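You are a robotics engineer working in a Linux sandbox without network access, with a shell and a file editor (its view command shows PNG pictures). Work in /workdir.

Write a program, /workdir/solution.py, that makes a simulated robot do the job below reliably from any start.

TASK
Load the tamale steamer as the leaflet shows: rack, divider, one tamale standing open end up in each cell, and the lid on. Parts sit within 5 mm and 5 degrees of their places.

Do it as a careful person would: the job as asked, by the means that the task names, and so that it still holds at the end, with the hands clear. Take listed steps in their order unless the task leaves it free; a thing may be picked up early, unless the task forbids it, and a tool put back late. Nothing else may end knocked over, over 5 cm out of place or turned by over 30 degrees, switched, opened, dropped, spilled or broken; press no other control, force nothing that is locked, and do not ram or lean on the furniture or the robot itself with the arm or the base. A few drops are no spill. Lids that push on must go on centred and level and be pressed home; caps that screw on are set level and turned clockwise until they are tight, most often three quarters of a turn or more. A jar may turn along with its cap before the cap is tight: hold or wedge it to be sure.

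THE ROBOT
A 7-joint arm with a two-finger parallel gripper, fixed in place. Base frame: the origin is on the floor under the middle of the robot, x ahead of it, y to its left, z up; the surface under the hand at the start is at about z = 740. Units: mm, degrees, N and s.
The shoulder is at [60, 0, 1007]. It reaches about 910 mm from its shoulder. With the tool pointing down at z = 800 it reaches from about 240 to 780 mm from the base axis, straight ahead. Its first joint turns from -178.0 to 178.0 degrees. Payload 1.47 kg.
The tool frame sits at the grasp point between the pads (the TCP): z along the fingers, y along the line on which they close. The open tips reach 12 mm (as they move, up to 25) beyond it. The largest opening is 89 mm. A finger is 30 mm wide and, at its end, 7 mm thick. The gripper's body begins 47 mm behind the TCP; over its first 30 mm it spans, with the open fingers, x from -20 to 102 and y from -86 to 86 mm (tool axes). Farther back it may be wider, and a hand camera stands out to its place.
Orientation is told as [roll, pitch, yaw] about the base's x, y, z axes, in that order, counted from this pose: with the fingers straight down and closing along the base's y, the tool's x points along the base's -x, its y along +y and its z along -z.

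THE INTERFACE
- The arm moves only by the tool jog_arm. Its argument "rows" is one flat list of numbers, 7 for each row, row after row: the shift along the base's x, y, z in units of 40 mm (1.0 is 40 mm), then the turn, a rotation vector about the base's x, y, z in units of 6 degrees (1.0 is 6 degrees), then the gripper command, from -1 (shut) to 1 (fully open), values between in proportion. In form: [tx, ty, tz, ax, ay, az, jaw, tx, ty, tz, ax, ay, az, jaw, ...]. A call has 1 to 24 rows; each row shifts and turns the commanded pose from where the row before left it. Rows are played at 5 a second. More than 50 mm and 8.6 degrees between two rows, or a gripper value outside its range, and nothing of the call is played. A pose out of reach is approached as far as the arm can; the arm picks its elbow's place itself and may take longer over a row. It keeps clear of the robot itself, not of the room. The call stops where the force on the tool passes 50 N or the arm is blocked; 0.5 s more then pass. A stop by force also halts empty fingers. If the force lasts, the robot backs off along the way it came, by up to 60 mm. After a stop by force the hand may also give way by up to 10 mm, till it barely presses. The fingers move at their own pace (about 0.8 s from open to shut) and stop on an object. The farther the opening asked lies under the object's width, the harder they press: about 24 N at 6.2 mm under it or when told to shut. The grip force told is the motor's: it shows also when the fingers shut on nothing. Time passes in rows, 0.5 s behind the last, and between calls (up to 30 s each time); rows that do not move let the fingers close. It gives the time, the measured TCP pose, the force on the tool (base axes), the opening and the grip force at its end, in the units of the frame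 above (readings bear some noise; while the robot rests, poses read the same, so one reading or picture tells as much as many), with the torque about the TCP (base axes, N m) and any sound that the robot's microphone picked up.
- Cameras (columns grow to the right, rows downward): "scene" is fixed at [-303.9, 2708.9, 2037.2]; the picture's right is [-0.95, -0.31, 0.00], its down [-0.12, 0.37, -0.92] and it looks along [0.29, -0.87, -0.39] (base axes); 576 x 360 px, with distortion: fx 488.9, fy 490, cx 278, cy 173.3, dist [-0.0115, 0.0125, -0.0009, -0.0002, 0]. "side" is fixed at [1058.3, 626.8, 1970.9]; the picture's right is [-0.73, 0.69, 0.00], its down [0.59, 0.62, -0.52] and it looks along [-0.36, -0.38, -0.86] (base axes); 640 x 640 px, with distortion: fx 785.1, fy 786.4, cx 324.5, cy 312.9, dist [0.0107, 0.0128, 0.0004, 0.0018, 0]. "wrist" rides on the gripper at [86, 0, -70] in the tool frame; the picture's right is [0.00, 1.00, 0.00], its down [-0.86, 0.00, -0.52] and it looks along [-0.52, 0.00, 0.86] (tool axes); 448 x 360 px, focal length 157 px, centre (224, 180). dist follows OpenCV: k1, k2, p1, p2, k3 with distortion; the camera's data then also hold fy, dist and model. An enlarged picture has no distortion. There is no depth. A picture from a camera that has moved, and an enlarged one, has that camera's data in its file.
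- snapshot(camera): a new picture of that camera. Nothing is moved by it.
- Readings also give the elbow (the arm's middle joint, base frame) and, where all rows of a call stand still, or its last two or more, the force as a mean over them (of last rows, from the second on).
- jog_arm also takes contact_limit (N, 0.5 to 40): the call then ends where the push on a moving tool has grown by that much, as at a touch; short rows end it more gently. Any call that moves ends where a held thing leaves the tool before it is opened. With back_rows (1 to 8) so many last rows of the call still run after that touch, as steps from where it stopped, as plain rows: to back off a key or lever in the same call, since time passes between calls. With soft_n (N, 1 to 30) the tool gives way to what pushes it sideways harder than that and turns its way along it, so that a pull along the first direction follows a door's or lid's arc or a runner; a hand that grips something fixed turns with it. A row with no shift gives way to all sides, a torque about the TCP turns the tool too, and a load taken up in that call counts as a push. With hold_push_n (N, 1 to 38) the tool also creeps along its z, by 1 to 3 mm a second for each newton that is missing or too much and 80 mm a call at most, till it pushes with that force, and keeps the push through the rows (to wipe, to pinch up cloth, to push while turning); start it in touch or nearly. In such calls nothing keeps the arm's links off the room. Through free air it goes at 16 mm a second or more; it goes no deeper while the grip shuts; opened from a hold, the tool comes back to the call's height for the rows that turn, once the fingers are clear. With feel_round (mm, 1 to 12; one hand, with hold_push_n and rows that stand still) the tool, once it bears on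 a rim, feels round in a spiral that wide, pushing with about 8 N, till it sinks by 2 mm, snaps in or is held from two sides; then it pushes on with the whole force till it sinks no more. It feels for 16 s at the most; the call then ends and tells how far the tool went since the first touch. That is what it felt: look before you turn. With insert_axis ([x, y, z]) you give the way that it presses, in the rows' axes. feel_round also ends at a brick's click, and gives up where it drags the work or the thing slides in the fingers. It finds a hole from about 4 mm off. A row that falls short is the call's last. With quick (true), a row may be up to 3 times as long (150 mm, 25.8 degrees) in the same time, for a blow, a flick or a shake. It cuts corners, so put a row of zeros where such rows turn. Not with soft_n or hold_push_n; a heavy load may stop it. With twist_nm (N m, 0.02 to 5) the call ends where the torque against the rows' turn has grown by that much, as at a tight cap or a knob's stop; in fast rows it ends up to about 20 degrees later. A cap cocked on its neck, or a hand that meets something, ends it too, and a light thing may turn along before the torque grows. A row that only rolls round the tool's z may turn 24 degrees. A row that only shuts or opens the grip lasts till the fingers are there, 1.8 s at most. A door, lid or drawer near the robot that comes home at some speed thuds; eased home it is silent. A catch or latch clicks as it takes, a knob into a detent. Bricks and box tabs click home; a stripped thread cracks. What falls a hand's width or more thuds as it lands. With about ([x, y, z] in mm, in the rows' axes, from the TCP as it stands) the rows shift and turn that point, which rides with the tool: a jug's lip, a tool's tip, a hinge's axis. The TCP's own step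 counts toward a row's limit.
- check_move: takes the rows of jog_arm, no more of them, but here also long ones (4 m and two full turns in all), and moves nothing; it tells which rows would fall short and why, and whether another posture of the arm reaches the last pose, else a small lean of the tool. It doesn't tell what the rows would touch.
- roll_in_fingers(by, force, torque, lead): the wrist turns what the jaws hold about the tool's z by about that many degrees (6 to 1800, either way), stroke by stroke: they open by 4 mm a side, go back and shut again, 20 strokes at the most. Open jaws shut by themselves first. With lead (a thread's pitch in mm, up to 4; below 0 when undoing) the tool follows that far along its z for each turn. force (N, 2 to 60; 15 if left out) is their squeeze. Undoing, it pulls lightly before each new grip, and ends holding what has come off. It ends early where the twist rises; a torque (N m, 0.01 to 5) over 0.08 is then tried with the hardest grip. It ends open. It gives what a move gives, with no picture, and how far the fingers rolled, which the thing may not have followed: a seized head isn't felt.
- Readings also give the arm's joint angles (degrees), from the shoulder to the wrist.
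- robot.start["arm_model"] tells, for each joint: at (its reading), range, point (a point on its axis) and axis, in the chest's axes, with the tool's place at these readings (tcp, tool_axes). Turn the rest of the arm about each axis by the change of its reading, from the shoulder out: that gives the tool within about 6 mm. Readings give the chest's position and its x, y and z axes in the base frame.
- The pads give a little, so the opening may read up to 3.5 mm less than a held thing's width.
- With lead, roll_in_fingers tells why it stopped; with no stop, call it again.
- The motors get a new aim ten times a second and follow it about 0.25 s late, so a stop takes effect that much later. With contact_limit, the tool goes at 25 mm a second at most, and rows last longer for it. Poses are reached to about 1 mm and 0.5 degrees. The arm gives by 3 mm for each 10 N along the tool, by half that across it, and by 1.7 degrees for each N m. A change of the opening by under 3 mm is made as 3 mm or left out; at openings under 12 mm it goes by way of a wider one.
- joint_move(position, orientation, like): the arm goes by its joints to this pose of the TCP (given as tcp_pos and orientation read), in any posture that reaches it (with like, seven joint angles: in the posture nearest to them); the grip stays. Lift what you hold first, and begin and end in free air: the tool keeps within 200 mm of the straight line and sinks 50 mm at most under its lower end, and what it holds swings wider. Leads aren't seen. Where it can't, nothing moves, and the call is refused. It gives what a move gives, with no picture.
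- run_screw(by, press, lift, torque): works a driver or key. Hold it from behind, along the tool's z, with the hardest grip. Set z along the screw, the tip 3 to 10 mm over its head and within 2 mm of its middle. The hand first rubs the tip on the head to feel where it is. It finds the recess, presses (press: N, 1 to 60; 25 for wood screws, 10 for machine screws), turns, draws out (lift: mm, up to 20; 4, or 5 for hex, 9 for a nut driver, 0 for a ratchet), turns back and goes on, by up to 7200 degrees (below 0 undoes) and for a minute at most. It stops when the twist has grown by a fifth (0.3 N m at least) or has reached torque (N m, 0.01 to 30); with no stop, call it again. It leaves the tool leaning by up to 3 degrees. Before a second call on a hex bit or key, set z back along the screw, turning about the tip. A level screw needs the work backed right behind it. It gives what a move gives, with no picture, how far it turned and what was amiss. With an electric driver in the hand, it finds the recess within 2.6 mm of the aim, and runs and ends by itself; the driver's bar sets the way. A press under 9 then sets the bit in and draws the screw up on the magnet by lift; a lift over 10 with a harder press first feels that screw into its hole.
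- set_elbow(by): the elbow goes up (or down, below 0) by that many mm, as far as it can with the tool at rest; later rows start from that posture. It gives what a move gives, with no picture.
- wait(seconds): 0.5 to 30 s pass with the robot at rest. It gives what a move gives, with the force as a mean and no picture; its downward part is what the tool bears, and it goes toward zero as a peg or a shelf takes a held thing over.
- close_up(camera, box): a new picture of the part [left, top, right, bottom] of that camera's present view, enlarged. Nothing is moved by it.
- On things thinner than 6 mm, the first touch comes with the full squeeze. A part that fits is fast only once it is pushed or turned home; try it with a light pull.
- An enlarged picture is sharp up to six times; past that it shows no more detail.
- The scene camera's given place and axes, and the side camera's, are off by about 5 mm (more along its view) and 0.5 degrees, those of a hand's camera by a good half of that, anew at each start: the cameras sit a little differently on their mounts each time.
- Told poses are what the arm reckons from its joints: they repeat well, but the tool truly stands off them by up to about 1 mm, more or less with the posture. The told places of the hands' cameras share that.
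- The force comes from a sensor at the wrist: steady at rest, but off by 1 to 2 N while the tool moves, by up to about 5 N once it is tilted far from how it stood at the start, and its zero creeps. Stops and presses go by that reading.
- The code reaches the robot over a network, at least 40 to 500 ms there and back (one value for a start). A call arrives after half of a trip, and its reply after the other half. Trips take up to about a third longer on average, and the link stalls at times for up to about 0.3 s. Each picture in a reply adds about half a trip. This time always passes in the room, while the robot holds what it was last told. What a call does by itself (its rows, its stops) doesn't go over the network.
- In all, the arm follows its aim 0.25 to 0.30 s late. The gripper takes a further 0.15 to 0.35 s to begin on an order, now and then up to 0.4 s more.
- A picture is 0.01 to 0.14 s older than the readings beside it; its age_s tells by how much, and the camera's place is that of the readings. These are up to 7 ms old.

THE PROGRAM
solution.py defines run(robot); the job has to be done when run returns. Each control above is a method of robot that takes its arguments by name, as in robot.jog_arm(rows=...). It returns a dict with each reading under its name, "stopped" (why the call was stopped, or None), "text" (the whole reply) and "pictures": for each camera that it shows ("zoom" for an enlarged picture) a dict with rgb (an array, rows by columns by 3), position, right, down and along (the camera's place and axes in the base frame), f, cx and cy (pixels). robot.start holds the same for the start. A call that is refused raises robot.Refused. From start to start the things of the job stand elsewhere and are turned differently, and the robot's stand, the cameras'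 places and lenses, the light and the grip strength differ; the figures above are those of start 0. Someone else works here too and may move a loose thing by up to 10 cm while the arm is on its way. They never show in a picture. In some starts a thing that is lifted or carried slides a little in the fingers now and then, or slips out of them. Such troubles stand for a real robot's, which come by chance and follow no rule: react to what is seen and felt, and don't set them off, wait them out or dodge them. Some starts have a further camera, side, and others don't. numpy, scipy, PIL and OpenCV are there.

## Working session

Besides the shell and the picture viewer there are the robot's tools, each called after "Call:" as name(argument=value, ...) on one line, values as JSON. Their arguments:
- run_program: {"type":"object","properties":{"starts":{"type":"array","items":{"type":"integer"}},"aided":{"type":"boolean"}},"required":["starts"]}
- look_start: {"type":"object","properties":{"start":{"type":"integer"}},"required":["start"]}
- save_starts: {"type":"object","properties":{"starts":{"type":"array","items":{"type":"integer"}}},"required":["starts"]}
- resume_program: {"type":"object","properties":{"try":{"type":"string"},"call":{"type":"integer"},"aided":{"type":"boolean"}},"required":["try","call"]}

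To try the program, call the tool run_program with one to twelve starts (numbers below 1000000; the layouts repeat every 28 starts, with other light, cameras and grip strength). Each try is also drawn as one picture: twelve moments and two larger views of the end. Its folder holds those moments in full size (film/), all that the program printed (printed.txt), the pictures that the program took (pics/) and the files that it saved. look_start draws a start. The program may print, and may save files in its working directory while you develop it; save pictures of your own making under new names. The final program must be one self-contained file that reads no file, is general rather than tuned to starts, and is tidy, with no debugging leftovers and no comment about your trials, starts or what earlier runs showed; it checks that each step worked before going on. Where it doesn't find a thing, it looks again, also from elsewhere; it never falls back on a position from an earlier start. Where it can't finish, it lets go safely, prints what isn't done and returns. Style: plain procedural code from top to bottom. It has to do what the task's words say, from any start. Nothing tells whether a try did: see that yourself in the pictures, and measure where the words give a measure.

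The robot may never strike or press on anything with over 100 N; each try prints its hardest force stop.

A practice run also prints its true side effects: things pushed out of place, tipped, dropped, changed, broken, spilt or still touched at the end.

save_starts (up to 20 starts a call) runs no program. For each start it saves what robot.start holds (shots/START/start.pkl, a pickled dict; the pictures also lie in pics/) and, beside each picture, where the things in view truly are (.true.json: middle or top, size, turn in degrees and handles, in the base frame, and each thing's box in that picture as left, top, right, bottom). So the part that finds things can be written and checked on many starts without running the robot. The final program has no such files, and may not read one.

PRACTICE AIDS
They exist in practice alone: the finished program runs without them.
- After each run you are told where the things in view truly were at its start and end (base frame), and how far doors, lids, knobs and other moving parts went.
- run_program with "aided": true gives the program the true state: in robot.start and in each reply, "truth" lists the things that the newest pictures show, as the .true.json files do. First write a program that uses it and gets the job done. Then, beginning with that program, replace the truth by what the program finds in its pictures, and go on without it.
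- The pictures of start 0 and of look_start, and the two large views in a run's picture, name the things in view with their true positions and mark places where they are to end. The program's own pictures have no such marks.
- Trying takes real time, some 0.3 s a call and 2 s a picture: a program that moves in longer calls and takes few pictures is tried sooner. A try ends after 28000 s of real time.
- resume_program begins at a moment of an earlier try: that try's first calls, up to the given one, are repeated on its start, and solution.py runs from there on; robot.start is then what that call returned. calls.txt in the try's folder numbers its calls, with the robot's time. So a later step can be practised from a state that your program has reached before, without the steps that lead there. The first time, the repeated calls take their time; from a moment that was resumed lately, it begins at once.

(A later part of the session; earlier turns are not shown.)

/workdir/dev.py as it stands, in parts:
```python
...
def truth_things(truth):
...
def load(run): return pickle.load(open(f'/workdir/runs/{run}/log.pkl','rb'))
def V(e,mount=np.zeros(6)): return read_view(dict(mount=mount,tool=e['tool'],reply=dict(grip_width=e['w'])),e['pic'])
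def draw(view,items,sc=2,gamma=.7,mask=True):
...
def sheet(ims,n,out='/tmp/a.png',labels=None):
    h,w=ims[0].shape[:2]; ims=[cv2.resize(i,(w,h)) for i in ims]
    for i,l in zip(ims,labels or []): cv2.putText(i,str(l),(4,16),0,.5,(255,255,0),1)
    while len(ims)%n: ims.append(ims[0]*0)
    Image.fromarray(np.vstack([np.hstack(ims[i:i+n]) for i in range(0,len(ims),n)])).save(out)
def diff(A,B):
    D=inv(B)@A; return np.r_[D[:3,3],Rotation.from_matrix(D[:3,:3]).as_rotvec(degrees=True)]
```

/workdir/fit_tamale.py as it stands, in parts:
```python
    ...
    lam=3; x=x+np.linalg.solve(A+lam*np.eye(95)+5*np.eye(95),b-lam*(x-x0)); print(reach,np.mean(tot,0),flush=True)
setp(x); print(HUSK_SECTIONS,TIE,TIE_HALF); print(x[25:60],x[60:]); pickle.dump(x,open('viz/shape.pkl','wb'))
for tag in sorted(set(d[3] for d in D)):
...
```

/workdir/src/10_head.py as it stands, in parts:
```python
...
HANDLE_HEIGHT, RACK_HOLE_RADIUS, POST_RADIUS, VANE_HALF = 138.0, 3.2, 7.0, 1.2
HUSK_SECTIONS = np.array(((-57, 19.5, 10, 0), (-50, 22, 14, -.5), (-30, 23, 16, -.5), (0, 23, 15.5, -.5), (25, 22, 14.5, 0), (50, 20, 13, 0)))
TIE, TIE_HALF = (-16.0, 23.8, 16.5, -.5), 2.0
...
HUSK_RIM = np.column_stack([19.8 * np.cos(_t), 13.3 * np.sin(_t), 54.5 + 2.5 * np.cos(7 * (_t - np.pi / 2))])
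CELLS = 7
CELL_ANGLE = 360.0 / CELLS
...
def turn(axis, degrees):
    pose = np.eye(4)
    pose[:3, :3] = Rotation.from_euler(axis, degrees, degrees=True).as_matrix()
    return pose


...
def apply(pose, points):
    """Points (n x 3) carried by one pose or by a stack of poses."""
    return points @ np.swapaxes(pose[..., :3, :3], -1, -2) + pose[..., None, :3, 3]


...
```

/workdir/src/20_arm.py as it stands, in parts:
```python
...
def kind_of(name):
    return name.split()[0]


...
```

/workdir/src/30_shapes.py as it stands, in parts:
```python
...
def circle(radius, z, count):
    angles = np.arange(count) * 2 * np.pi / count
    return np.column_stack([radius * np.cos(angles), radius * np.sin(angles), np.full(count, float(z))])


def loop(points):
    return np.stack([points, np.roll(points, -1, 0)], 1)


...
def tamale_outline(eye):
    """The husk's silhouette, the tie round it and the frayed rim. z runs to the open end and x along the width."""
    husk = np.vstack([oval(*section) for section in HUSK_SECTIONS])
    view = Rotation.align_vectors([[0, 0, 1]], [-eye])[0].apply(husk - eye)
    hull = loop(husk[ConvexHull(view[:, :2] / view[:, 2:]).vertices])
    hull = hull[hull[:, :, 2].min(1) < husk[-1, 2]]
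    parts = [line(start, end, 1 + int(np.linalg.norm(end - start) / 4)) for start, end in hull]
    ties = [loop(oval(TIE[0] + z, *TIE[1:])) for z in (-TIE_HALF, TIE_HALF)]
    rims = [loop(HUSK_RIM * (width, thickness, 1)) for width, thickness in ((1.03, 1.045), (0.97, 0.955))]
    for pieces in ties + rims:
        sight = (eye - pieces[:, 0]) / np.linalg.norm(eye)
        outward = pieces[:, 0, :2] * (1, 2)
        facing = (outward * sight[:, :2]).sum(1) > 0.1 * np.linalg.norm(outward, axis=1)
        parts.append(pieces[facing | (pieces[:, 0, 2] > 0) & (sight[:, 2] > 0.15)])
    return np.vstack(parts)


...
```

Call:
run_program(starts=[0,3,4,5,6,7,9,10,11,12,13,30], aided=true)

```text
start 0: the program ran to its end; ended at 15 s after 11 calls; force stops 0; side effects: none; picture: runs/011_start0/film.png
truly, at the start (base frame, mm): steamer pot middle [524.0, 69.0, 819.0], turned -2.0 degrees; steamer rack middle [436.0, -146.0, 814.0], turned -96.0 degrees; steamer divider middle [703.0, -171.0, 796.0], turned -70.0 degrees; husk tamale middle [414.0, 470.0, 768.0], turned -85.0 degrees; husk tamale middle [420.0, 392.0, 768.0], turned -85.0 degrees; husk tamale middle [427.0, 314.0, 768.0], turned -85.0 degrees; husk tamale middle [434.0, 237.0, 768.0], turned -85.0 degrees; husk tamale middle [564.0, 444.0, 768.0], turned -85.0 degrees; husk tamale middle [571.0, 366.0, 768.0], turned -85.0 degrees; husk tamale middle [578.0, 288.0, 768.0], turned -85.0 degrees; steamer lid middle [480.0, -446.0, 766.0], turned 140.0 degrees; tamale board middle [499.0, 360.0, 746.0], turned -85.0 degrees
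truly, at the end (base frame, mm): steamer pot middle [524.0, 69.0, 819.0], turned -2.0 degrees; steamer rack middle [436.0, -146.0, 814.0], turned -96.0 degrees; steamer divider middle [703.0, -171.0, 796.0], turned -70.0 degrees; steamer lid middle [480.0, -446.0, 766.0], turned 140.0 degrees
   4.3 survey         [445.1, -269.4, 1190.3] [-0.1, 14.9, 145.0] F [-0.1, 0.5, 0.1] w 88.8 0.1 q [-33.0, -10.6, -1.8, 96.0, -0.3, 79.7, 0.2] 
   6.0 survey         [529.1, 26.1, 1190.0] [0.0, 15.1, -177.0] F [-0.2, -0.2, 0.4] w 88.8 0.0 q [1.1, -10.8, 1.8, 96.4, 0.4, 79.3, -0.2] 
   7.6 survey         [439.2, 277.5, 1189.8] [0.0, 15.0, -144.0] F [-0.4, 0.4, 0.4] w 88.8 0.0 q [36.1, -10.7, 0.0, 96.3, 0.0, 79.5, 0.1] 
['pot', 'rack', 'divider', 'lid', 'tamale 0', 'tamale 1', 'tamale 2', 'tamale 3', 'tamale 4', 'tamale 5', 'tamale 6', 'board']
  10.4 cal            [436.2, -146.2, 955.1] [-0.1, 0.0, 68.9] F [0.0, -0.2, 0.4] w 88.8 0.0 q [-21.0, -11.8, -0.3, 131.6, 0.0, 60.2, 89.9] 
  14.9 cal            [436.3, -145.7, 955.2] [0.1, 0.0, -111.2] F [0.0, 0.1, -0.1] w 88.8 0.0 q [-18.9, -11.8, -2.2, 131.6, -0.6, 60.2, -89.5] 
Traceback (most recent call last):
  File "solution.py", line 344, in run
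    try: job(w)
         ~~~^^^
  File "solution.py", line 364, in job
    s=travel(w,shift(*p)@turn('z',az(R)+yaw)@shift(off,0,215)@hand_down(0,lean)); st(w,'cal',s)
  File "solution.py", line 267, in travel
    raise RuntimeError("a place is out of the arm's reach")
RuntimeError: a place is out of the arm's reach

start 3: the program ran to its end; ended at 27 s after 21 calls; force stops 0; side effects: none; picture: runs/011_start3/film.png
truly, at the start (base frame, mm): steamer pot middle [612.0, 110.0, 819.0], turned -4.0 degrees; steamer rack middle [496.0, -119.0, 814.0], turned -169.0 degrees; steamer divider middle [754.0, -118.0, 796.0], turned 91.0 degrees; husk tamale middle [490.0, 543.0, 768.0], turned -89.0 degrees; husk tamale middle [492.0, 465.0, 768.0], turned -89.0 degrees; husk tamale middle [493.0, 387.0, 768.0], turned -89.0 degrees; husk tamale middle [495.0, 309.0, 768.0], turned -89.0 degrees; husk tamale middle [639.0, 506.0, 768.0], turned -89.0 degrees; husk tamale middle [641.0, 428.0, 768.0], turned -89.0 degrees; husk tamale middle [642.0, 350.0, 768.0], turned -89.0 degrees; steamer lid middle [581.0, -371.0, 766.0], turned -17.0 degrees
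truly, at the end (base frame, mm): steamer pot middle [612.0, 110.0, 819.0], turned -4.0 degrees; steamer rack middle [496.0, -119.0, 814.0], turned -169.0 degrees; steamer divider middle [754.0, -118.0, 796.0], turned 91.0 degrees; husk tamale middle [490.0, 543.0, 768.0], turned -89.0 degrees; husk tamale middle [492.0, 465.0, 768.0], turned -89.0 degrees; husk tamale middle [493.0, 387.0, 768.0], turned -89.0 degrees; husk tamale middle [495.0, 309.0, 768.0], turned -89.0 degrees; husk tamale middle [639.0, 506.0, 768.0], turned -89.0 degrees; husk tamale middle [641.0, 428.0, 768.0], turned -89.0 degrees; husk tamale middle [642.0, 350.0, 768.0], turned -89.0 degrees; steamer lid middle [581.0, -371.0, 766.0], turned -17.0 degrees
   4.7 survey         [444.9, -269.8, 1189.9] [-0.2, 14.8, 145.1] F [0.5, 0.1, -0.1] w 88.8 0.0 q [-35.5, -10.5, 0.3, 95.9, 0.3, 79.8, -0.3] 
   7.2 survey         [529.3, 23.9, 1189.7] [0.1, 14.8, -177.1] F [0.2, -0.2, -0.2] w 88.8 0.1 q [1.7, -10.5, 1.0, 95.9, 0.1, 79.8, -0.2] 
   8.8 survey         [439.3, 276.4, 1189.9] [0.2, 15.2, -144.2] F [0.1, -0.4, -0.6] w 88.8 0.1 q [34.4, -11.0, 1.5, 96.6, 0.1, 79.2, 0.1] 
['pot', 'rack', 'divider', 'lid', 'tamale 0', 'tamale 1', 'tamale 2', 'tamale 3', 'tamale 4', 'tamale 5', 'tamale 6', 'board']
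  12.4 cal            [496.7, -118.1, 954.9] [-0.1, 0.1, 74.8] F [0.3, 0.0, 0.0] w 88.8 0.1 q [-4.2, -2.6, -10.8, 121.9, -0.7, 60.5, 90.5] 
  16.9 cal            [496.3, -118.8, 954.9] [0.1, 0.1, -105.1] F [0.1, 0.2, 0.0] w 88.8 0.1 q [-1.0, -2.7, -14.1, 122.0, -0.6, 60.5, -89.7] 
  19.8 cal            [467.0, -110.9, 954.6] [0.0, 28.0, 164.8] F [0.5, 0.1, -0.1] w 88.8 0.1 q [-14.9, -24.7, -0.5, 154.2, -0.3, 22.5, 0.1] 
  21.5 cal            [496.6, -118.8, 955.0] [-0.3, 0.1, 164.9] F [0.2, 0.0, -0.1] w 88.8 0.0 q [-14.7, -2.5, -0.7, 121.9, 0.3, 60.5, -0.3]

start 4: the program ran to its end; ended at 17 s after 11 calls; force stops 0; side effects: none; picture: runs/011_start4/film.png
truly, at the start (base frame, mm): steamer pot middle [485.0, 129.0, 819.0], turned 5.0 degrees; steamer rack middle [437.0, -164.0, 814.0], turned 6.0 degrees; steamer divider middle [730.0, -115.0, 796.0], turned 157.0 degrees; husk tamale middle [438.0, 560.0, 768.0], turned -98.0 degrees; husk tamale middle [428.0, 483.0, 768.0], turned -98.0 degrees; husk tamale middle [418.0, 405.0, 768.0], turned -98.0 degrees; husk tamale middle [408.0, 328.0, 768.0], turned -98.0 degrees; husk tamale middle [580.0, 502.0, 768.0], turned -98.0 degrees; husk tamale middle [570.0, 425.0, 768.0], turned -98.0 degrees; husk tamale middle [560.0, 347.0, 768.0], turned -98.0 degrees; steamer lid middle [424.0, -421.0, 766.0], turned 103.0 degrees
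truly, at the end (base frame, mm): steamer pot middle [485.0, 129.0, 819.0], turned 5.0 degrees; steamer rack middle [437.0, -164.0, 814.0], turned 6.0 degrees; steamer divider middle [730.0, -115.0, 796.0], turned 157.0 degrees; husk tamale middle [438.0, 560.0, 768.0], turned -98.0 degrees; husk tamale middle [428.0, 483.0, 768.0], turned -98.0 degrees; husk tamale middle [418.0, 405.0, 768.0], turned -98.0 degrees; husk tamale middle [408.0, 328.0, 768.0], turned -98.0 degrees; husk tamale middle [580.0, 502.0, 768.0], turned -98.0 degrees; husk tamale middle [570.0, 425.0, 768.0], turned -98.0 degrees; husk tamale middle [560.0, 347.0, 768.0], turned -98.0 degrees; steamer lid middle [424.0, -421.0, 766.0], turned 103.0 degrees
   4.1 survey         [444.9, -269.5, 1190.1] [-0.2, 15.0, 145.0] F [0.1, -0.3, -0.1] w 88.8 0.1 q [-34.6, -10.7, -0.4, 96.2, 0.1, 79.5, -0.1] 
   6.5 survey         [529.2, 23.8, 1189.8] [0.2, 14.9, -177.2] F [0.2, -1.0, 0.2] w 88.8 0.1 q [3.3, -10.7, -0.2, 96.2, -0.3, 79.6, 0.3] 
   8.9 survey         [441.2, 275.5, 1190.0] [0.0, 15.2, -144.1] F [-0.2, -0.8, 0.0] w 88.8 0.0 q [35.9, -10.8, -0.1, 96.4, 0.0, 79.2, -0.1] 
['pot', 'rack', 'divider', 'lid', 'tamale 0', 'tamale 1', 'tamale 2', 'tamale 3', 'tamale 4', 'tamale 5', 'tamale 6', 'board']
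  12.3 cal            [437.1, -163.8, 954.8] [-0.1, 0.2, 66.4] F [0.1, -0.3, -0.1] w 88.8 0.1 q [-22.7, -10.3, -0.6, 130.1, -0.4, 60.2, 90.5] 
  16.8 cal            [436.8, -163.8, 955.0] [0.0, 0.2, -113.5] F [-0.2, -0.3, 0.2] w 88.8 0.0 q [-21.7, -10.3, -1.8, 130.1, -0.2, 60.3, -89.9] 
Traceback (most recent call last):
  File "solution.py", line 344, in run
    try: job(w)
         ~~~^^^
  File "solution.py", line 364, in job
    s=travel(w,shift(*p)@turn('z',az(R)+yaw)@shift(off,0,215)@hand_down(0,lean)); st(w,'cal',s)
  File "solution.py", line 267, in travel
    raise RuntimeError("a place is out of the arm's reach")
RuntimeError: a place is out of the arm's reach

start 5: the program ran to its end; ended at 19 s after 11 calls; force stops 0; side effects: none; picture: runs/011_start5/film.png
truly, at the start (base frame, mm): steamer pot middle [492.0, 63.0, 819.0], turned -5.0 degrees; steamer rack middle [362.0, -199.0, 814.0], turned -88.0 degrees; steamer divider middle [673.0, -176.0, 796.0], turned -73.0 degrees; husk tamale middle [363.0, 482.0, 768.0], turned -84.0 degrees; husk tamale middle [371.0, 404.0, 768.0], turned -84.0 degrees; husk tamale middle [380.0, 327.0, 768.0], turned -84.0 degrees; husk tamale middle [388.0, 249.0, 768.0], turned -84.0 degrees; husk tamale middle [514.0, 459.0, 768.0], turned -84.0 degrees; husk tamale middle [523.0, 381.0, 768.0], turned -84.0 degrees; husk tamale middle [531.0, 304.0, 768.0], turned -84.0 degrees; steamer lid middle [607.0, -454.0, 766.0], turned 11.0 degrees
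truly, at the end (base frame, mm): steamer pot middle [492.0, 63.0, 819.0], turned -5.0 degrees; steamer rack middle [362.0, -199.0, 814.0], turned -88.0 degrees; steamer divider middle [673.0, -176.0, 796.0], turned -73.0 degrees; husk tamale middle [363.0, 482.0, 768.0], turned -84.0 degrees; husk tamale middle [371.0, 404.0, 768.0], turned -84.0 degrees; husk tamale middle [380.0, 327.0, 768.0], turned -84.0 degrees; husk tamale middle [388.0, 249.0, 768.0], turned -84.0 degrees; husk tamale middle [514.0, 459.0, 768.0], turned -84.0 degrees; husk tamale middle [523.0, 381.0, 768.0], turned -84.0 degrees; husk tamale middle [531.0, 304.0, 768.0], turned -84.0 degrees; steamer lid middle [607.0, -454.0, 766.0], turned 11.0 degrees
   4.7 survey         [445.3, -269.7, 1190.2] [-0.1, 15.0, 144.9] F [0.5, 0.2, -0.1] w 88.8 0.0 q [-30.0, -10.6, -4.4, 96.1, -0.9, 79.6, 0.8] 
   7.4 survey         [529.1, 23.4, 1189.9] [-0.1, 15.0, -177.0] F [0.2, -0.1, -0.2] w 88.8 0.0 q [2.2, -10.8, 0.5, 96.3, 0.3, 79.4, -0.3] 
  10.0 survey         [441.2, 274.9, 1189.6] [-0.1, 14.9, -144.3] F [0.1, 0.2, 0.0] w 88.8 0.1 q [36.3, -10.6, -0.5, 96.1, 0.0, 79.6, 0.1] 
['pot', 'rack', 'divider', 'lid', 'tamale 0', 'tamale 1', 'tamale 2', 'tamale 3', 'tamale 4', 'tamale 5', 'tamale 6', 'board']
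  13.7 cal            [362.3, -198.6, 954.9] [-0.2, 0.1, 56.5] F [0.2, 0.2, -0.2] w 88.8 0.1 q [-32.9, -20.2, -0.3, 139.3, -0.2, 60.8, 90.4] 
  18.3 cal            [362.1, -199.0, 955.3] [0.0, 0.1, -123.5] F [0.3, 0.3, -0.2] w 88.8 0.1 q [-31.0, -20.1, -2.2, 139.1, -0.8, 61.1, -89.2] 
Traceback (most recent call last):
  File "solution.py", line 344, in run
    try: job(w)
         ~~~^^^
  File "solution.py", line 364, in job
    s=travel(w,shift(*p)@turn('z',az(R)+yaw)@shift(off,0,215)@hand_down(0,lean)); st(w,'cal',s)
  File "solution.py", line 267, in travel
    raise RuntimeError("a place is out of the arm's reach")
RuntimeError: a place is out of the arm's reach

start 6: the program ran to its end; ended at 16 s after 11 calls; force stops 0; side effects: none; picture: runs/011_start6/film.png
truly, at the start (base frame, mm): steamer pot middle [493.0, 49.0, 819.0], turned -5.0 degrees; steamer rack middle [398.0, -212.0, 814.0], turned 15.0 degrees; steamer divider middle [643.0, -170.0, 796.0], turned -175.0 degrees; husk tamale middle [424.0, 465.0, 768.0], turned -91.0 degrees; husk tamale middle [423.0, 387.0, 768.0], turned -91.0 degrees; husk tamale middle [421.0, 309.0, 768.0], turned -91.0 degrees; husk tamale middle [420.0, 231.0, 768.0], turned -91.0 degrees; husk tamale middle [571.0, 424.0, 768.0], turned -91.0 degrees; husk tamale middle [570.0, 346.0, 768.0], turned -91.0 degrees; husk tamale middle [569.0, 268.0, 768.0], turned -91.0 degrees; steamer lid middle [491.0, -481.0, 766.0], turned 4.0 degrees
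truly, at the end (base frame, mm): steamer rack middle [398.0, -212.0, 814.0], turned 15.0 degrees; steamer divider middle [643.0, -170.0, 796.0], turned -175.0 degrees; steamer lid middle [491.0, -481.0, 766.0], turned 4.0 degrees
   4.2 survey         [445.2, -269.7, 1190.4] [0.1, 15.0, 144.9] F [0.2, 0.0, -0.1] w 88.9 0.0 q [-35.1, -10.6, 0.1, 96.1, -0.1, 79.5, 0.1] 
   6.0 survey         [529.2, 25.4, 1189.8] [0.0, 14.9, -176.8] F [0.1, 0.0, 0.1] w 88.9 0.1 q [2.6, -10.5, 0.4, 96.0, 0.2, 79.7, -0.2] 
   8.3 survey         [440.7, 275.4, 1189.8] [-0.1, 15.2, -144.1] F [0.0, -0.1, -0.1] w 88.9 0.0 q [36.8, -10.9, -0.9, 96.5, 0.0, 79.1, 0.0] 
['pot', 'rack', 'divider', 'lid', 'tamale 0', 'tamale 1', 'tamale 2', 'tamale 3', 'tamale 4', 'tamale 5', 'tamale 6', 'board']
  11.8 cal            [398.2, -212.1, 956.0] [-0.1, -0.3, 57.8] F [0.0, -0.2, 0.1] w 88.9 0.0 q [-31.1, -12.7, -1.1, 132.4, 0.0, 60.2, 90.0] 
  16.2 cal            [398.2, -211.8, 955.5] [0.0, 0.2, -122.1] F [0.1, 0.2, 0.1] w 88.9 0.0 q [-29.4, -12.6, -2.6, 132.3, -0.5, 60.3, -89.6] 
Traceback (most recent call last):
  File "solution.py", line 344, in run
    try: job(w)
         ~~~^^^
  File "solution.py", line 364, in job
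    s=travel(w,shift(*p)@turn('z',az(R)+yaw)@shift(off,0,215)@hand_down(0,lean)); st(w,'cal',s)
  File "solution.py", line 267, in travel
    raise RuntimeError("a place is out of the arm's reach")
RuntimeError: a place is out of the arm's reach

start 7: the program ran to its end; ended at 23 s after 11 calls; force stops 0; side effects: none; picture: runs/011_start7/film.png
truly, at the start (base frame, mm): steamer pot middle [494.0, -6.0, 819.0], turned 1.0 degrees; steamer rack middle [374.0, -229.0, 814.0], turned -90.0 degrees; steamer divider middle [654.0, -217.0, 796.0], turned -89.0 degrees; husk tamale middle [388.0, 330.0, 768.0], turned -80.0 degrees; husk tamale middle [402.0, 254.0, 768.0], turned -80.0 degrees; husk tamale middle [416.0, 177.0, 768.0], turned -80.0 degrees; husk tamale middle [527.0, 395.0, 768.0], turned -80.0 degrees; husk tamale middle [541.0, 319.0, 768.0], turned -80.0 degrees; husk tamale middle [555.0, 242.0, 768.0], turned -80.0 degrees; steamer lid middle [447.0, -464.0, 766.0], turned -176.0 degrees
truly, at the end (base frame, mm): steamer pot middle [494.0, -6.0, 819.0], turned 1.0 degrees; steamer rack middle [374.0, -229.0, 814.0], turned -90.0 degrees; steamer divider middle [654.0, -217.0, 796.0], turned -89.0 degrees; steamer lid middle [447.0, -464.0, 766.0], turned -176.0 degrees
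   5.7 survey         [444.8, -269.7, 1189.7] [-0.1, 14.9, 144.9] F [-0.3, 0.1, 0.3] w 88.7 0.1 q [-31.4, -10.6, -3.2, 96.1, -0.6, 79.6, 0.5] 
   8.5 survey         [529.6, 25.5, 1190.3] [-0.1, 15.1, -177.1] F [-0.1, 0.2, 0.3] w 88.7 0.1 q [-0.4, -10.7, 3.0, 96.2, 0.7, 79.4, -0.4] 
  11.9 survey         [441.0, 274.5, 1189.9] [-0.1, 15.1, -144.2] F [-0.1, 0.2, 0.2] w 88.7 0.0 q [36.1, -10.8, -0.3, 96.3, 0.1, 79.4, -0.1] 
['pot', 'rack', 'divider', 'lid', 'board', 'tamale 0', 'tamale 1', 'tamale 2', 'tamale 3', 'tamale 4', 'tamale 5', 'tamale 6']
  16.3 cal            [374.1, -229.0, 954.9] [-0.1, 0.1, 54.0] F [0.0, 0.0, 0.0] w 88.7 0.0 q [-35.3, -14.7, -0.7, 134.3, -0.3, 60.3, 90.2] 
  21.7 cal            [374.6, -228.3, 955.8] [0.1, 0.0, -126.1] F [0.0, 0.1, 0.0] w 88.7 0.0 q [-31.8, -14.8, -4.0, 134.3, -1.1, 60.4, -89.0] 
Traceback (most recent call last):
  File "solution.py", line 344, in run
    try: job(w)
         ~~~^^^
  File "solution.py", line 364, in job
    s=travel(w,shift(*p)@turn('z',az(R)+yaw)@shift(off,0,215)@hand_down(0,lean)); st(w,'cal',s)
  File "solution.py", line 267, in travel
    raise RuntimeError("a place is out of the arm's reach")
RuntimeError: a place is out of the arm's reach

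start 9: the program ran to its end; ended at 29 s after 21 calls; force stops 0; side effects: none; picture: runs/011_start9/film.png
truly, at the start (base frame, mm): steamer pot middle [584.0, -2.0, 819.0], turned 4.0 degrees; steamer rack middle [465.0, -261.0, 814.0], turned -84.0 degrees; steamer divider middle [752.0, -286.0, 796.0], turned 62.0 degrees; husk tamale middle [411.0, 415.0, 768.0], turned -89.0 degrees; husk tamale middle [413.0, 337.0, 768.0], turned -89.0 degrees; husk tamale middle [414.0, 259.0, 768.0], turned -89.0 degrees; husk tamale middle [415.0, 181.0, 768.0], turned -89.0 degrees; husk tamale middle [560.0, 378.0, 768.0], turned -89.0 degrees; husk tamale middle [561.0, 300.0, 768.0], turned -89.0 degrees; husk tamale middle [562.0, 222.0, 768.0], turned -89.0 degrees; steamer lid middle [509.0, -493.0, 766.0], turned 87.0 degrees; tamale board middle [488.0, 299.0, 746.0], turned -89.0 degrees
truly, at the end (base frame, mm): steamer pot middle [584.0, -2.0, 819.0], turned 4.0 degrees; steamer rack middle [465.0, -261.0, 814.0], turned -84.0 degrees; steamer divider middle [752.0, -286.0, 796.0], turned 62.0 degrees; steamer lid middle [509.0, -493.0, 766.0], turned 87.0 degrees
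   4.5 survey         [445.0, -269.7, 1189.7] [-0.3, 14.9, 144.6] F [0.0, 0.0, 0.1] w 88.8 0.1 q [-33.5, -10.6, -1.4, 96.1, -0.1, 79.5, 0.5] 
   7.1 survey         [529.7, 23.4, 1189.7] [0.1, 15.0, -177.1] F [0.0, -0.1, 0.0] w 88.8 0.0 q [2.4, -10.6, 0.4, 96.2, 0.0, 79.5, -0.1] 
   8.9 survey         [439.4, 276.1, 1190.0] [0.1, 15.1, -143.6] F [0.3, 0.0, 0.0] w 88.8 0.1 q [36.4, -10.9, -0.3, 96.5, -0.1, 79.3, -0.2] 
['pot', 'rack', 'divider', 'lid', 'board', 'tamale 0', 'tamale 1', 'tamale 2', 'tamale 3', 'tamale 4', 'tamale 5', 'tamale 6']
  11.7 cal            [464.3, -262.1, 954.3] [0.1, -0.2, 57.0] F [0.0, -0.1, 0.0] w 88.8 0.0 q [-32.6, 3.1, -0.4, 115.4, 0.2, 61.5, 89.8] 
  17.2 cal            [465.2, -261.2, 955.1] [0.2, -0.1, -123.0] F [-0.2, 0.1, -0.2] w 88.8 0.0 q [-34.4, 2.9, 1.6, 115.6, -0.2, 61.3, -89.7] 
  20.1 cal            [439.7, -244.9, 955.2] [-0.2, 28.1, 147.0] F [0.1, -0.1, 0.1] w 88.8 0.0 q [-33.3, -18.2, 0.5, 148.9, 0.8, 21.3, -0.4] 
  21.9 cal            [465.0, -260.7, 955.0] [-0.1, 0.0, 147.1] F [-0.1, 0.0, 0.0] w 88.8 0.1 q [-33.3, 3.0, 0.5, 115.4, 0.0, 61.6, 0.1]

start 10: the program ran to its end; ended at 18 s after 11 calls; force stops 0; side effects: none; picture: runs/011_start10/film.png
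truly, at the start (base frame, mm): steamer pot middle [456.0, 0.0, 819.0], turned 1.0 degrees; steamer rack middle [395.0, -234.0, 814.0], turned -92.0 degrees; steamer divider middle [620.0, -227.0, 796.0], turned -65.0 degrees; husk tamale middle [410.0, 412.0, 768.0], turned -90.0 degrees; husk tamale middle [410.0, 334.0, 768.0], turned -90.0 degrees; husk tamale middle [410.0, 256.0, 768.0], turned -90.0 degrees; husk tamale middle [411.0, 178.0, 768.0], turned -90.0 degrees; husk tamale middle [558.0, 373.0, 768.0], turned -90.0 degrees; husk tamale middle [558.0, 295.0, 768.0], turned -90.0 degrees; husk tamale middle [558.0, 217.0, 768.0], turned -90.0 degrees; tamale board middle [485.0, 295.0, 746.0], turned -90.0 degrees
truly, at the end (base frame, mm): steamer pot middle [456.0, 0.0, 819.0], turned 1.0 degrees; steamer rack middle [395.0, -234.0, 814.0], turned -92.0 degrees; steamer divider middle [620.0, -227.0, 796.0], turned -65.0 degrees; steamer lid middle [506.0, -511.0, 766.0], turned -65.0 degrees
   4.4 survey         [444.6, -270.1, 1190.5] [-0.2, 14.9, 144.8] F [0.0, 0.0, 0.1] w 88.8 0.0 q [-30.2, -10.6, -4.3, 96.0, -0.7, 79.7, 0.7] 
   6.5 survey         [529.6, 25.8, 1190.2] [0.0, 15.0, -177.2] F [0.3, -0.1, 0.1] w 88.8 0.0 q [2.6, -10.6, 0.5, 96.1, 0.1, 79.6, 0.3] 
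   9.2 survey         [440.9, 275.1, 1189.8] [-0.1, 15.2, -144.2] F [0.3, 0.0, 0.1] w 88.8 0.0 q [36.2, -10.9, -0.3, 96.5, 0.0, 79.2, 0.1] 
['pot', 'rack', 'divider', 'lid', 'board', 'tamale 0', 'tamale 1', 'tamale 2', 'tamale 3', 'tamale 4', 'tamale 5', 'tamale 6']
  13.0 cal            [395.7, -234.0, 954.9] [0.0, 0.1, 54.9] F [0.2, -0.1, 0.0] w 88.8 0.1 q [-34.4, -10.6, -0.4, 130.4, -0.2, 60.2, 90.4] 
  17.9 cal            [395.4, -233.1, 955.3] [0.0, 0.2, -125.1] F [0.0, -0.1, -0.2] w 88.8 0.0 q [-31.6, -10.7, -3.2, 130.5, -0.5, 60.3, -89.3] 
Traceback (most recent call last):
  File "solution.py", line 344, in run
    try: job(w)
         ~~~^^^
  File "solution.py", line 364, in job
    s=travel(w,shift(*p)@turn('z',az(R)+yaw)@shift(off,0,215)@hand_down(0,lean)); st(w,'cal',s)
  File "solution.py", line 267, in travel
    raise RuntimeError("a place is out of the arm's reach")
RuntimeError: a place is out of the arm's reach

start 11: the program ran to its end; ended at 15 s after 11 calls; force stops 0; side effects: none; picture: runs/011_start11/film.png
truly, at the start (base frame, mm): steamer pot middle [547.0, 11.0, 819.0], turned -3.0 degrees; steamer rack middle [448.0, -216.0, 814.0], turned -79.0 degrees; steamer divider middle [712.0, -218.0, 796.0], turned -99.0 degrees; husk tamale middle [438.0, 418.0, 768.0], turned -84.0 degrees; husk tamale middle [446.0, 341.0, 768.0], turned -84.0 degrees; husk tamale middle [453.0, 263.0, 768.0], turned -84.0 degrees; husk tamale middle [461.0, 186.0, 768.0], turned -84.0 degrees; husk tamale middle [589.0, 395.0, 768.0], turned -84.0 degrees; husk tamale middle [597.0, 317.0, 768.0], turned -84.0 degrees; husk tamale middle [605.0, 239.0, 768.0], turned -84.0 degrees; steamer lid middle [513.0, -472.0,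 766.0], turned -114.0 degrees; tamale board middle [524.0, 310.0, 746.0], turned -84.0 degrees
truly, at the end (base frame, mm): steamer pot middle [547.0, 11.0, 819.0], turned -3.0 degrees; steamer rack middle [448.0, -216.0, 814.0], turned -79.0 degrees; steamer divider middle [712.0, -218.0, 796.0], turned -99.0 degrees; husk tamale middle [438.0, 418.0, 768.0], turned -84.0 degrees; husk tamale middle [446.0, 341.0, 768.0], turned -84.0 degrees; husk tamale middle [453.0, 263.0, 768.0], turned -84.0 degrees; husk tamale middle [461.0, 186.0, 768.0], turned -84.0 degrees; husk tamale middle [589.0, 395.0, 768.0], turned -84.0 degrees; husk tamale middle [597.0, 317.0, 768.0], turned -84.0 degrees; husk tamale middle [605.0, 239.0, 768.0], turned -84.0 degrees; steamer lid middle [513.0, -472.0, 766.0], turned -114.0 degrees
   4.3 survey         [445.6, -269.5, 1189.8] [0.1, 15.0, 144.9] F [-0.2, -0.3, -0.2] w 88.8 0.0 q [-31.9, -10.6, -2.5, 96.1, -0.7, 79.5, 0.6] 
   5.9 survey         [529.5, 25.8, 1189.8] [-0.1, 15.0, -176.8] F [-0.4, -0.2, -0.2] w 88.8 0.1 q [2.7, -10.6, 0.2, 96.1, 0.2, 79.5, -0.3] 
   7.6 survey         [439.8, 276.9, 1189.5] [0.1, 15.0, -143.9] F [-0.4, -0.1, 0.0] w 88.8 0.1 q [36.0, -10.7, 0.1, 96.3, -0.1, 79.5, 0.0] 
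['pot', 'rack', 'divider', 'lid', 'tamale 0', 'tamale 1', 'tamale 2', 'tamale 3', 'tamale 4', 'tamale 5', 'tamale 6', 'board']
  10.5 cal            [447.6, -216.1, 954.6] [0.0, 0.1, 60.7] F [0.0, -0.1, -0.2] w 88.8 0.0 q [-25.1, -4.1, -3.8, 123.7, -0.5, 60.4, 90.6] 
  14.9 cal            [447.8, -215.8, 954.8] [-0.1, 0.2, -119.1] F [-0.1, -0.1, 0.0] w 88.8 0.1 q [-18.1, -4.0, -10.8, 123.5, -0.6, 60.5, -89.5] 
Traceback (most recent call last):
  File "solution.py", line 344, in run
    try: job(w)
         ~~~^^^
  File "solution.py", line 364, in job
    s=travel(w,shift(*p)@turn('z',az(R)+yaw)@shift(off,0,215)@hand_down(0,lean)); st(w,'cal',s)
  File "solution.py", line 267, in travel
    raise RuntimeError("a place is out of the arm's reach")
RuntimeError: a place is out of the arm's reach

start 12: the program ran to its end; ended at 29 s after 19 calls; force stops 0; side effects: none; picture: runs/011_start12/film.png
truly, at the start (base frame, mm): steamer pot middle [517.0, -40.0, 819.0], turned -3.0 degrees; steamer rack middle [428.0, -328.0, 814.0], turned -88.0 degrees; steamer divider middle [626.0, -325.0, 796.0], turned 180.0 degrees; husk tamale middle [492.0, 380.0, 768.0], turned -94.0 degrees; husk tamale middle [486.0, 302.0, 768.0], turned -94.0 degrees; husk tamale middle [481.0, 225.0, 768.0], turned -94.0 degrees; husk tamale middle [475.0, 147.0, 768.0], turned -94.0 degrees; husk tamale middle [636.0, 331.0, 768.0], turned -94.0 degrees; husk tamale middle [631.0, 253.0, 768.0], turned -94.0 degrees; husk tamale middle [625.0, 175.0, 768.0], turned -94.0 degrees; steamer lid middle [665.0, -551.0, 766.0], turned -17.0 degrees
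truly, at the end (base frame, mm): steamer pot middle [517.0, -40.0, 819.0], turned -3.0 degrees; steamer rack middle [428.0, -328.0, 814.0], turned -88.0 degrees; steamer divider middle [626.0, -325.0, 796.0], turned 180.0 degrees; husk tamale middle [492.0, 380.0, 768.0], turned -94.0 degrees; husk tamale middle [486.0, 302.0, 768.0], turned -94.0 degrees; husk tamale middle [481.0, 225.0, 768.0], turned -94.0 degrees; husk tamale middle [475.0, 147.0, 768.0], turned -94.0 degrees; husk tamale middle [636.0, 331.0, 768.0], turned -94.0 degrees; husk tamale middle [631.0, 253.0, 768.0], turned -94.0 degrees; husk tamale middle [625.0, 175.0, 768.0], turned -94.0 degrees; steamer lid middle [665.0, -551.0, 766.0], turned -17.0 degrees
   4.6 survey         [444.5, -269.9, 1189.6] [-0.1, 14.8, 145.2] F [-0.1, 0.1, -0.2] w 88.9 0.1 q [-33.6, -10.6, -1.3, 96.1, -0.1, 79.6, -0.1] 
   6.7 survey         [529.2, 26.0, 1190.5] [0.0, 15.0, -177.0] F [0.0, 0.3, -0.2] w 88.9 0.0 q [2.3, -10.6, 0.7, 96.0, 0.2, 79.6, 0.0] 
   9.5 survey         [440.8, 274.9, 1189.7] [0.0, 15.2, -144.0] F [-0.1, 0.3, -0.1] w 88.9 0.0 q [35.8, -10.9, 0.0, 96.5, 0.0, 79.2, -0.2] 
['pot', 'rack', 'divider', 'lid', 'tamale 0', 'tamale 1', 'tamale 2', 'tamale 3', 'tamale 4', 'tamale 5', 'tamale 6', 'board']
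  12.6 cal            [428.8, -329.4, 954.7] [0.3, -0.1, 48.4] F [-0.2, 0.2, 0.2] w 88.9 0.0 q [-35.7, 5.5, -6.4, 112.4, 0.8, 62.4, 89.2] 
  18.2 cal            [427.9, -327.6, 955.3] [-0.1, -0.1, -131.9] F [0.0, 0.1, -0.1] w 88.9 0.1 q [-40.3, 5.1, -1.4, 112.8, 0.0, 62.2, -89.8] 
  21.3 cal            [405.6, -307.5, 955.3] [0.1, 27.9, 138.2] F [0.2, 0.3, -0.1] w 88.9 0.1 q [-41.1, -15.9, -0.5, 146.8, -0.8, 21.2, 0.8] 
  23.4 cal            [428.0, -328.1, 954.4] [0.0, 0.2, 138.3] F [-0.1, 0.2, 0.1] w 88.9 0.1 q [-40.6, 5.0, -1.1, 113.1, 0.1, 61.7, -0.1] 
Traceback (most recent call last):
  File "solution.py", line 344, in run
    try: job(w)
         ~~~^^^
  File "solution.py", line 371, in job
    travel(w,G); shot(w,n,cyl(D,r,top))
    ~~~~~~^^^^^
  File "solution.py", line 267, in travel
    raise RuntimeError("a place is out of the arm's reach")
RuntimeError: a place is out of the arm's reach

start 13: the program ran to its end; ended at 18 s after 11 calls; force stops 0; side effects: none; picture: runs/011_start13/film.png
truly, at the start (base frame, mm): steamer pot middle [516.0, 47.0, 819.0], turned 1.0 degrees; steamer rack middle [435.0, -202.0, 814.0], turned -88.0 degrees; steamer divider middle [647.0, -167.0, 796.0], turned -99.0 degrees; husk tamale middle [426.0, 485.0, 768.0], turned -77.0 degrees; husk tamale middle [444.0, 409.0, 768.0], turned -77.0 degrees; husk tamale middle [461.0, 333.0, 768.0], turned -77.0 degrees; husk tamale middle [478.0, 257.0, 768.0], turned -77.0 degrees; husk tamale middle [579.0, 480.0, 768.0], turned -77.0 degrees; husk tamale middle [597.0, 404.0, 768.0], turned -77.0 degrees; husk tamale middle [614.0, 328.0, 768.0], turned -77.0 degrees; steamer lid middle [614.0, -459.0, 766.0], turned -57.0 degrees; tamale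 board middle [525.0, 388.0, 746.0], turned -77.0 degrees
truly, at the end (base frame, mm): steamer pot middle [516.0, 47.0, 819.0], turned 1.0 degrees; steamer rack middle [435.0, -202.0, 814.0], turned -88.0 degrees; steamer divider middle [647.0, -167.0, 796.0], turned -99.0 degrees; steamer lid middle [614.0, -459.0, 766.0], turned -57.0 degrees
   4.4 survey         [444.4, -269.9, 1189.7] [0.0, 15.0, 144.9] F [-0.3, 0.0, -0.2] w 88.8 0.0 q [-31.9, -10.7, -2.7, 96.3, -0.7, 79.5, 0.6] 
   7.0 survey         [528.3, 23.7, 1189.8] [0.1, 15.0, -177.0] F [-0.1, 0.2, -0.3] w 88.8 0.2 q [2.1, -10.9, 0.7, 96.4, 0.1, 79.5, -0.2] 
   9.5 survey         [441.3, 275.3, 1189.3] [-0.1, 15.0, -144.0] F [-0.1, 0.4, -0.1] w 88.8 0.1 q [36.4, -10.7, -0.5, 96.3, 0.0, 79.4, -0.1] 
['pot', 'rack', 'divider', 'lid', 'tamale 0', 'tamale 1', 'tamale 2', 'tamale 3', 'tamale 4', 'tamale 5', 'tamale 6', 'board']
  13.2 cal            [435.2, -201.8, 955.1] [0.1, 0.0, 61.6] F [0.1, -0.1, 0.0] w 88.8 0.1 q [-26.1, -7.4, -2.1, 127.1, -0.3, 60.4, 90.4] 
  17.7 cal            [435.4, -201.7, 955.4] [0.1, 0.0, -118.5] F [-0.1, 0.1, 0.0] w 88.8 0.1 q [-27.1, -7.6, -1.1, 127.2, -0.1, 60.2, -89.7] 
Traceback (most recent call last):
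  File "solution.py", line 344, in run
    try: job(w)
         ~~~^^^
  File "solution.py", line 364, in job
    s=travel(w,shift(*p)@turn('z',az(R)+yaw)@shift(off,0,215)@hand_down(0,lean)); st(w,'cal',s)
  File "solution.py", line 267, in travel
    raise RuntimeError("a place is out of the arm's reach")
RuntimeError: a place is out of the arm's reach

start 30: the program ran to its end; ended at 17 s after 11 calls; force stops 0; side effects: none; picture: runs/011_start30/film.png
truly, at the start (base frame, mm): steamer pot middle [425.0, 7.0, 819.0], turned -1.0 degrees; steamer rack middle [365.0, -202.0, 814.0], turned -180.0 degrees; steamer divider middle [725.0, -187.0, 796.0], turned 77.0 degrees; husk tamale middle [357.0, 447.0, 768.0], turned -83.0 degrees; husk tamale middle [367.0, 370.0, 768.0], turned -83.0 degrees; husk tamale middle [377.0, 292.0, 768.0], turned -83.0 degrees; husk tamale middle [386.0, 215.0, 768.0], turned -83.0 degrees; husk tamale middle [509.0, 427.0, 768.0], turned -83.0 degrees; husk tamale middle [519.0, 349.0, 768.0], turned -83.0 degrees; husk tamale middle [528.0, 272.0, 768.0], turned -83.0 degrees; steamer lid middle [414.0, -483.0, 766.0], turned -42.0 degrees; tamale board middle [446.0, 340.0, 746.0], turned -83.0 degrees
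truly, at the end (base frame, mm): steamer pot middle [425.0, 7.0, 819.0], turned -1.0 degrees; steamer rack middle [365.0, -202.0, 814.0], turned -180.0 degrees; steamer divider middle [725.0, -187.0, 796.0], turned 77.0 degrees; steamer lid middle [414.0, -483.0, 766.0], turned -42.0 degrees
   4.5 survey         [444.6, -270.0, 1189.8] [-0.1, 15.0, 145.3] F [0.2, 0.2, 0.0] w 88.8 0.2 q [-33.3, -10.7, -1.6, 96.3, -0.1, 79.4, -0.2] 
   6.5 survey         [529.0, 25.9, 1190.0] [0.1, 15.0, -177.2] F [-0.5, 0.2, -0.1] w 88.8 0.0 q [3.3, -10.7, 0.0, 96.2, -0.2, 79.4, 0.5] 
   8.4 survey         [439.2, 277.1, 1189.5] [0.2, 14.8, -143.8] F [0.0, -0.1, 0.0] w 88.8 0.1 q [36.4, -10.6, -0.2, 96.1, -0.2, 79.7, 0.1] 
['pot', 'rack', 'divider', 'lid', 'board', 'tamale 0', 'tamale 1', 'tamale 2', 'tamale 3', 'tamale 4', 'tamale 5', 'tamale 6']
  11.5 cal            [364.8, -202.4, 955.2] [0.1, -0.2, 56.4] F [0.1, 0.1, 0.2] w 88.8 0.1 q [-32.9, -19.2, -0.8, 138.3, -0.1, 61.0, 90.1] 
  16.3 cal            [365.0, -201.5, 955.1] [0.0, 0.0, -123.7] F [0.1, 0.2, 0.1] w 88.8 0.0 q [-30.6, -19.3, -2.6, 138.4, -1.0, 60.9, -88.9] 
Traceback (most recent call last):
  File "solution.py", line 344, in run
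    try: job(w)
         ~~~^^^
  File "solution.py", line 364, in job
    s=travel(w,shift(*p)@turn('z',az(R)+yaw)@shift(off,0,215)@hand_down(0,lean)); st(w,'cal',s)
  File "solution.py", line 267, in travel
    raise RuntimeError("a place is out of the arm's reach")
RuntimeError: a place is out of the arm's reach
```

```bash
cd /workdir && python3 - <<'E'
import pickle,numpy as np
x=pickle.load(open('viz/shape.pkl','rb'))
s=open('src/10_head.py').read()
a=s.index("HUSK_SECTIONS"); b=s.index("CELLS = 7")
def fmt(v,ind):
    t=[f"{u:.1f}" for u in v]; return (",\n"+" "*ind).join(", ".join(t[i:i+18]) for i in range(0,len(t),18))
s=s[:a]+f'''
# A tamale's husk and tie as ovals (z, half width, half thickness, y), and its frayed rim.
HUSK_SECTIONS = ((-55.3, 19.8, 12.3, -2.8), (-48.2, 22.6, 16.2, -1.3), (-30.0, 23.9, 17.2, -1.0),
                 (0.0, 24.0, 17.0, -0.7), (25.0, 23.1, 14.6, -0.5), (50.0, 20.0, 13.0, 0.0))
TIE, TIE_HALF = (-12.9, 25.4, 18.1, -0.6), 2.0
RIM_HALF_WIDTHS = ({fmt(np.roll(x[25:60],0),19)})
RIM_HEIGHTS = ({fmt(x[60:],15)})

'''+s[b:]
open('src/10_head.py','w').write(s)
s=open('src/30_shapes.py').read()
s=s.replace("""    rims = [loop(HUSK_RIM * (width, thickness, 1)) for""","""    rim = apply(turn("z", 90), circle(1, 0, len(RIM_HEIGHTS))) * np.outer(RIM_HALF_WIDTHS, (1, 0.672, 0))
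    rim[:, 2] = RIM_HEIGHTS
    rims = [loop(rim * (width, thickness, 1)) for""")
open('src/30_shapes.py','w').write(s)
E
cat > /tmp/t.py <<'E'
exec(open('/workdir/dev.py').read())
ims=[]
for run in ('009_start8','009_start1','011_start0','011_start5','011_start7','011_start12'):
    L=load(run); e=[e for e in L if e['tag']=='survey'][1]; v=V(e)
    l=cv2.GaussianBlur(np.log(v['rgb'].astype(np.float32)+10),(0,0),1.2); y=(l[...,1]-l[...,2])-.6*np.abs(l[...,0]-l[...,1])
    T=truth_things(e['truth']); print(run,[ (n,diff(p,np.eye(4))[[0,1,5]]) for n,p in T.items() if n in('leaflet','board')])
    ims+= [draw(v,[(kind_of(n),p) for n,p in T.items() if n in('leaflet','board')],1,gamma=1,mask=False),cv2.applyColorMap(np.clip(y*255,0,255).astype(np.uint8),cv2.COLORMAP_TURBO)[...,::-1]]
L=load('009_start8')
for tag,k in(('pot',2),('tamale standing',0)):
    v=V([e for e in L if e['tag']==tag][k]); l=cv2.GaussianBlur(np.log(v['rgb'].astype(np.float32)+10),(0,0),1.2); y=(l[...,1]-l[...,2])-.6*np.abs(l[...,0]-l[...,1])
    ims+=[v['rgb'],cv2.applyColorMap(np.clip(y*255,0,255).astype(np.uint8),cv2.COLORMAP_TURBO)[...,::-1]]
sheet(ims,4)
E
python3 /tmp/t.py
```

```text
009_start8 []
009_start1 []
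011_start0 []
011_start5 []
011_start7 []
011_start12 []
```

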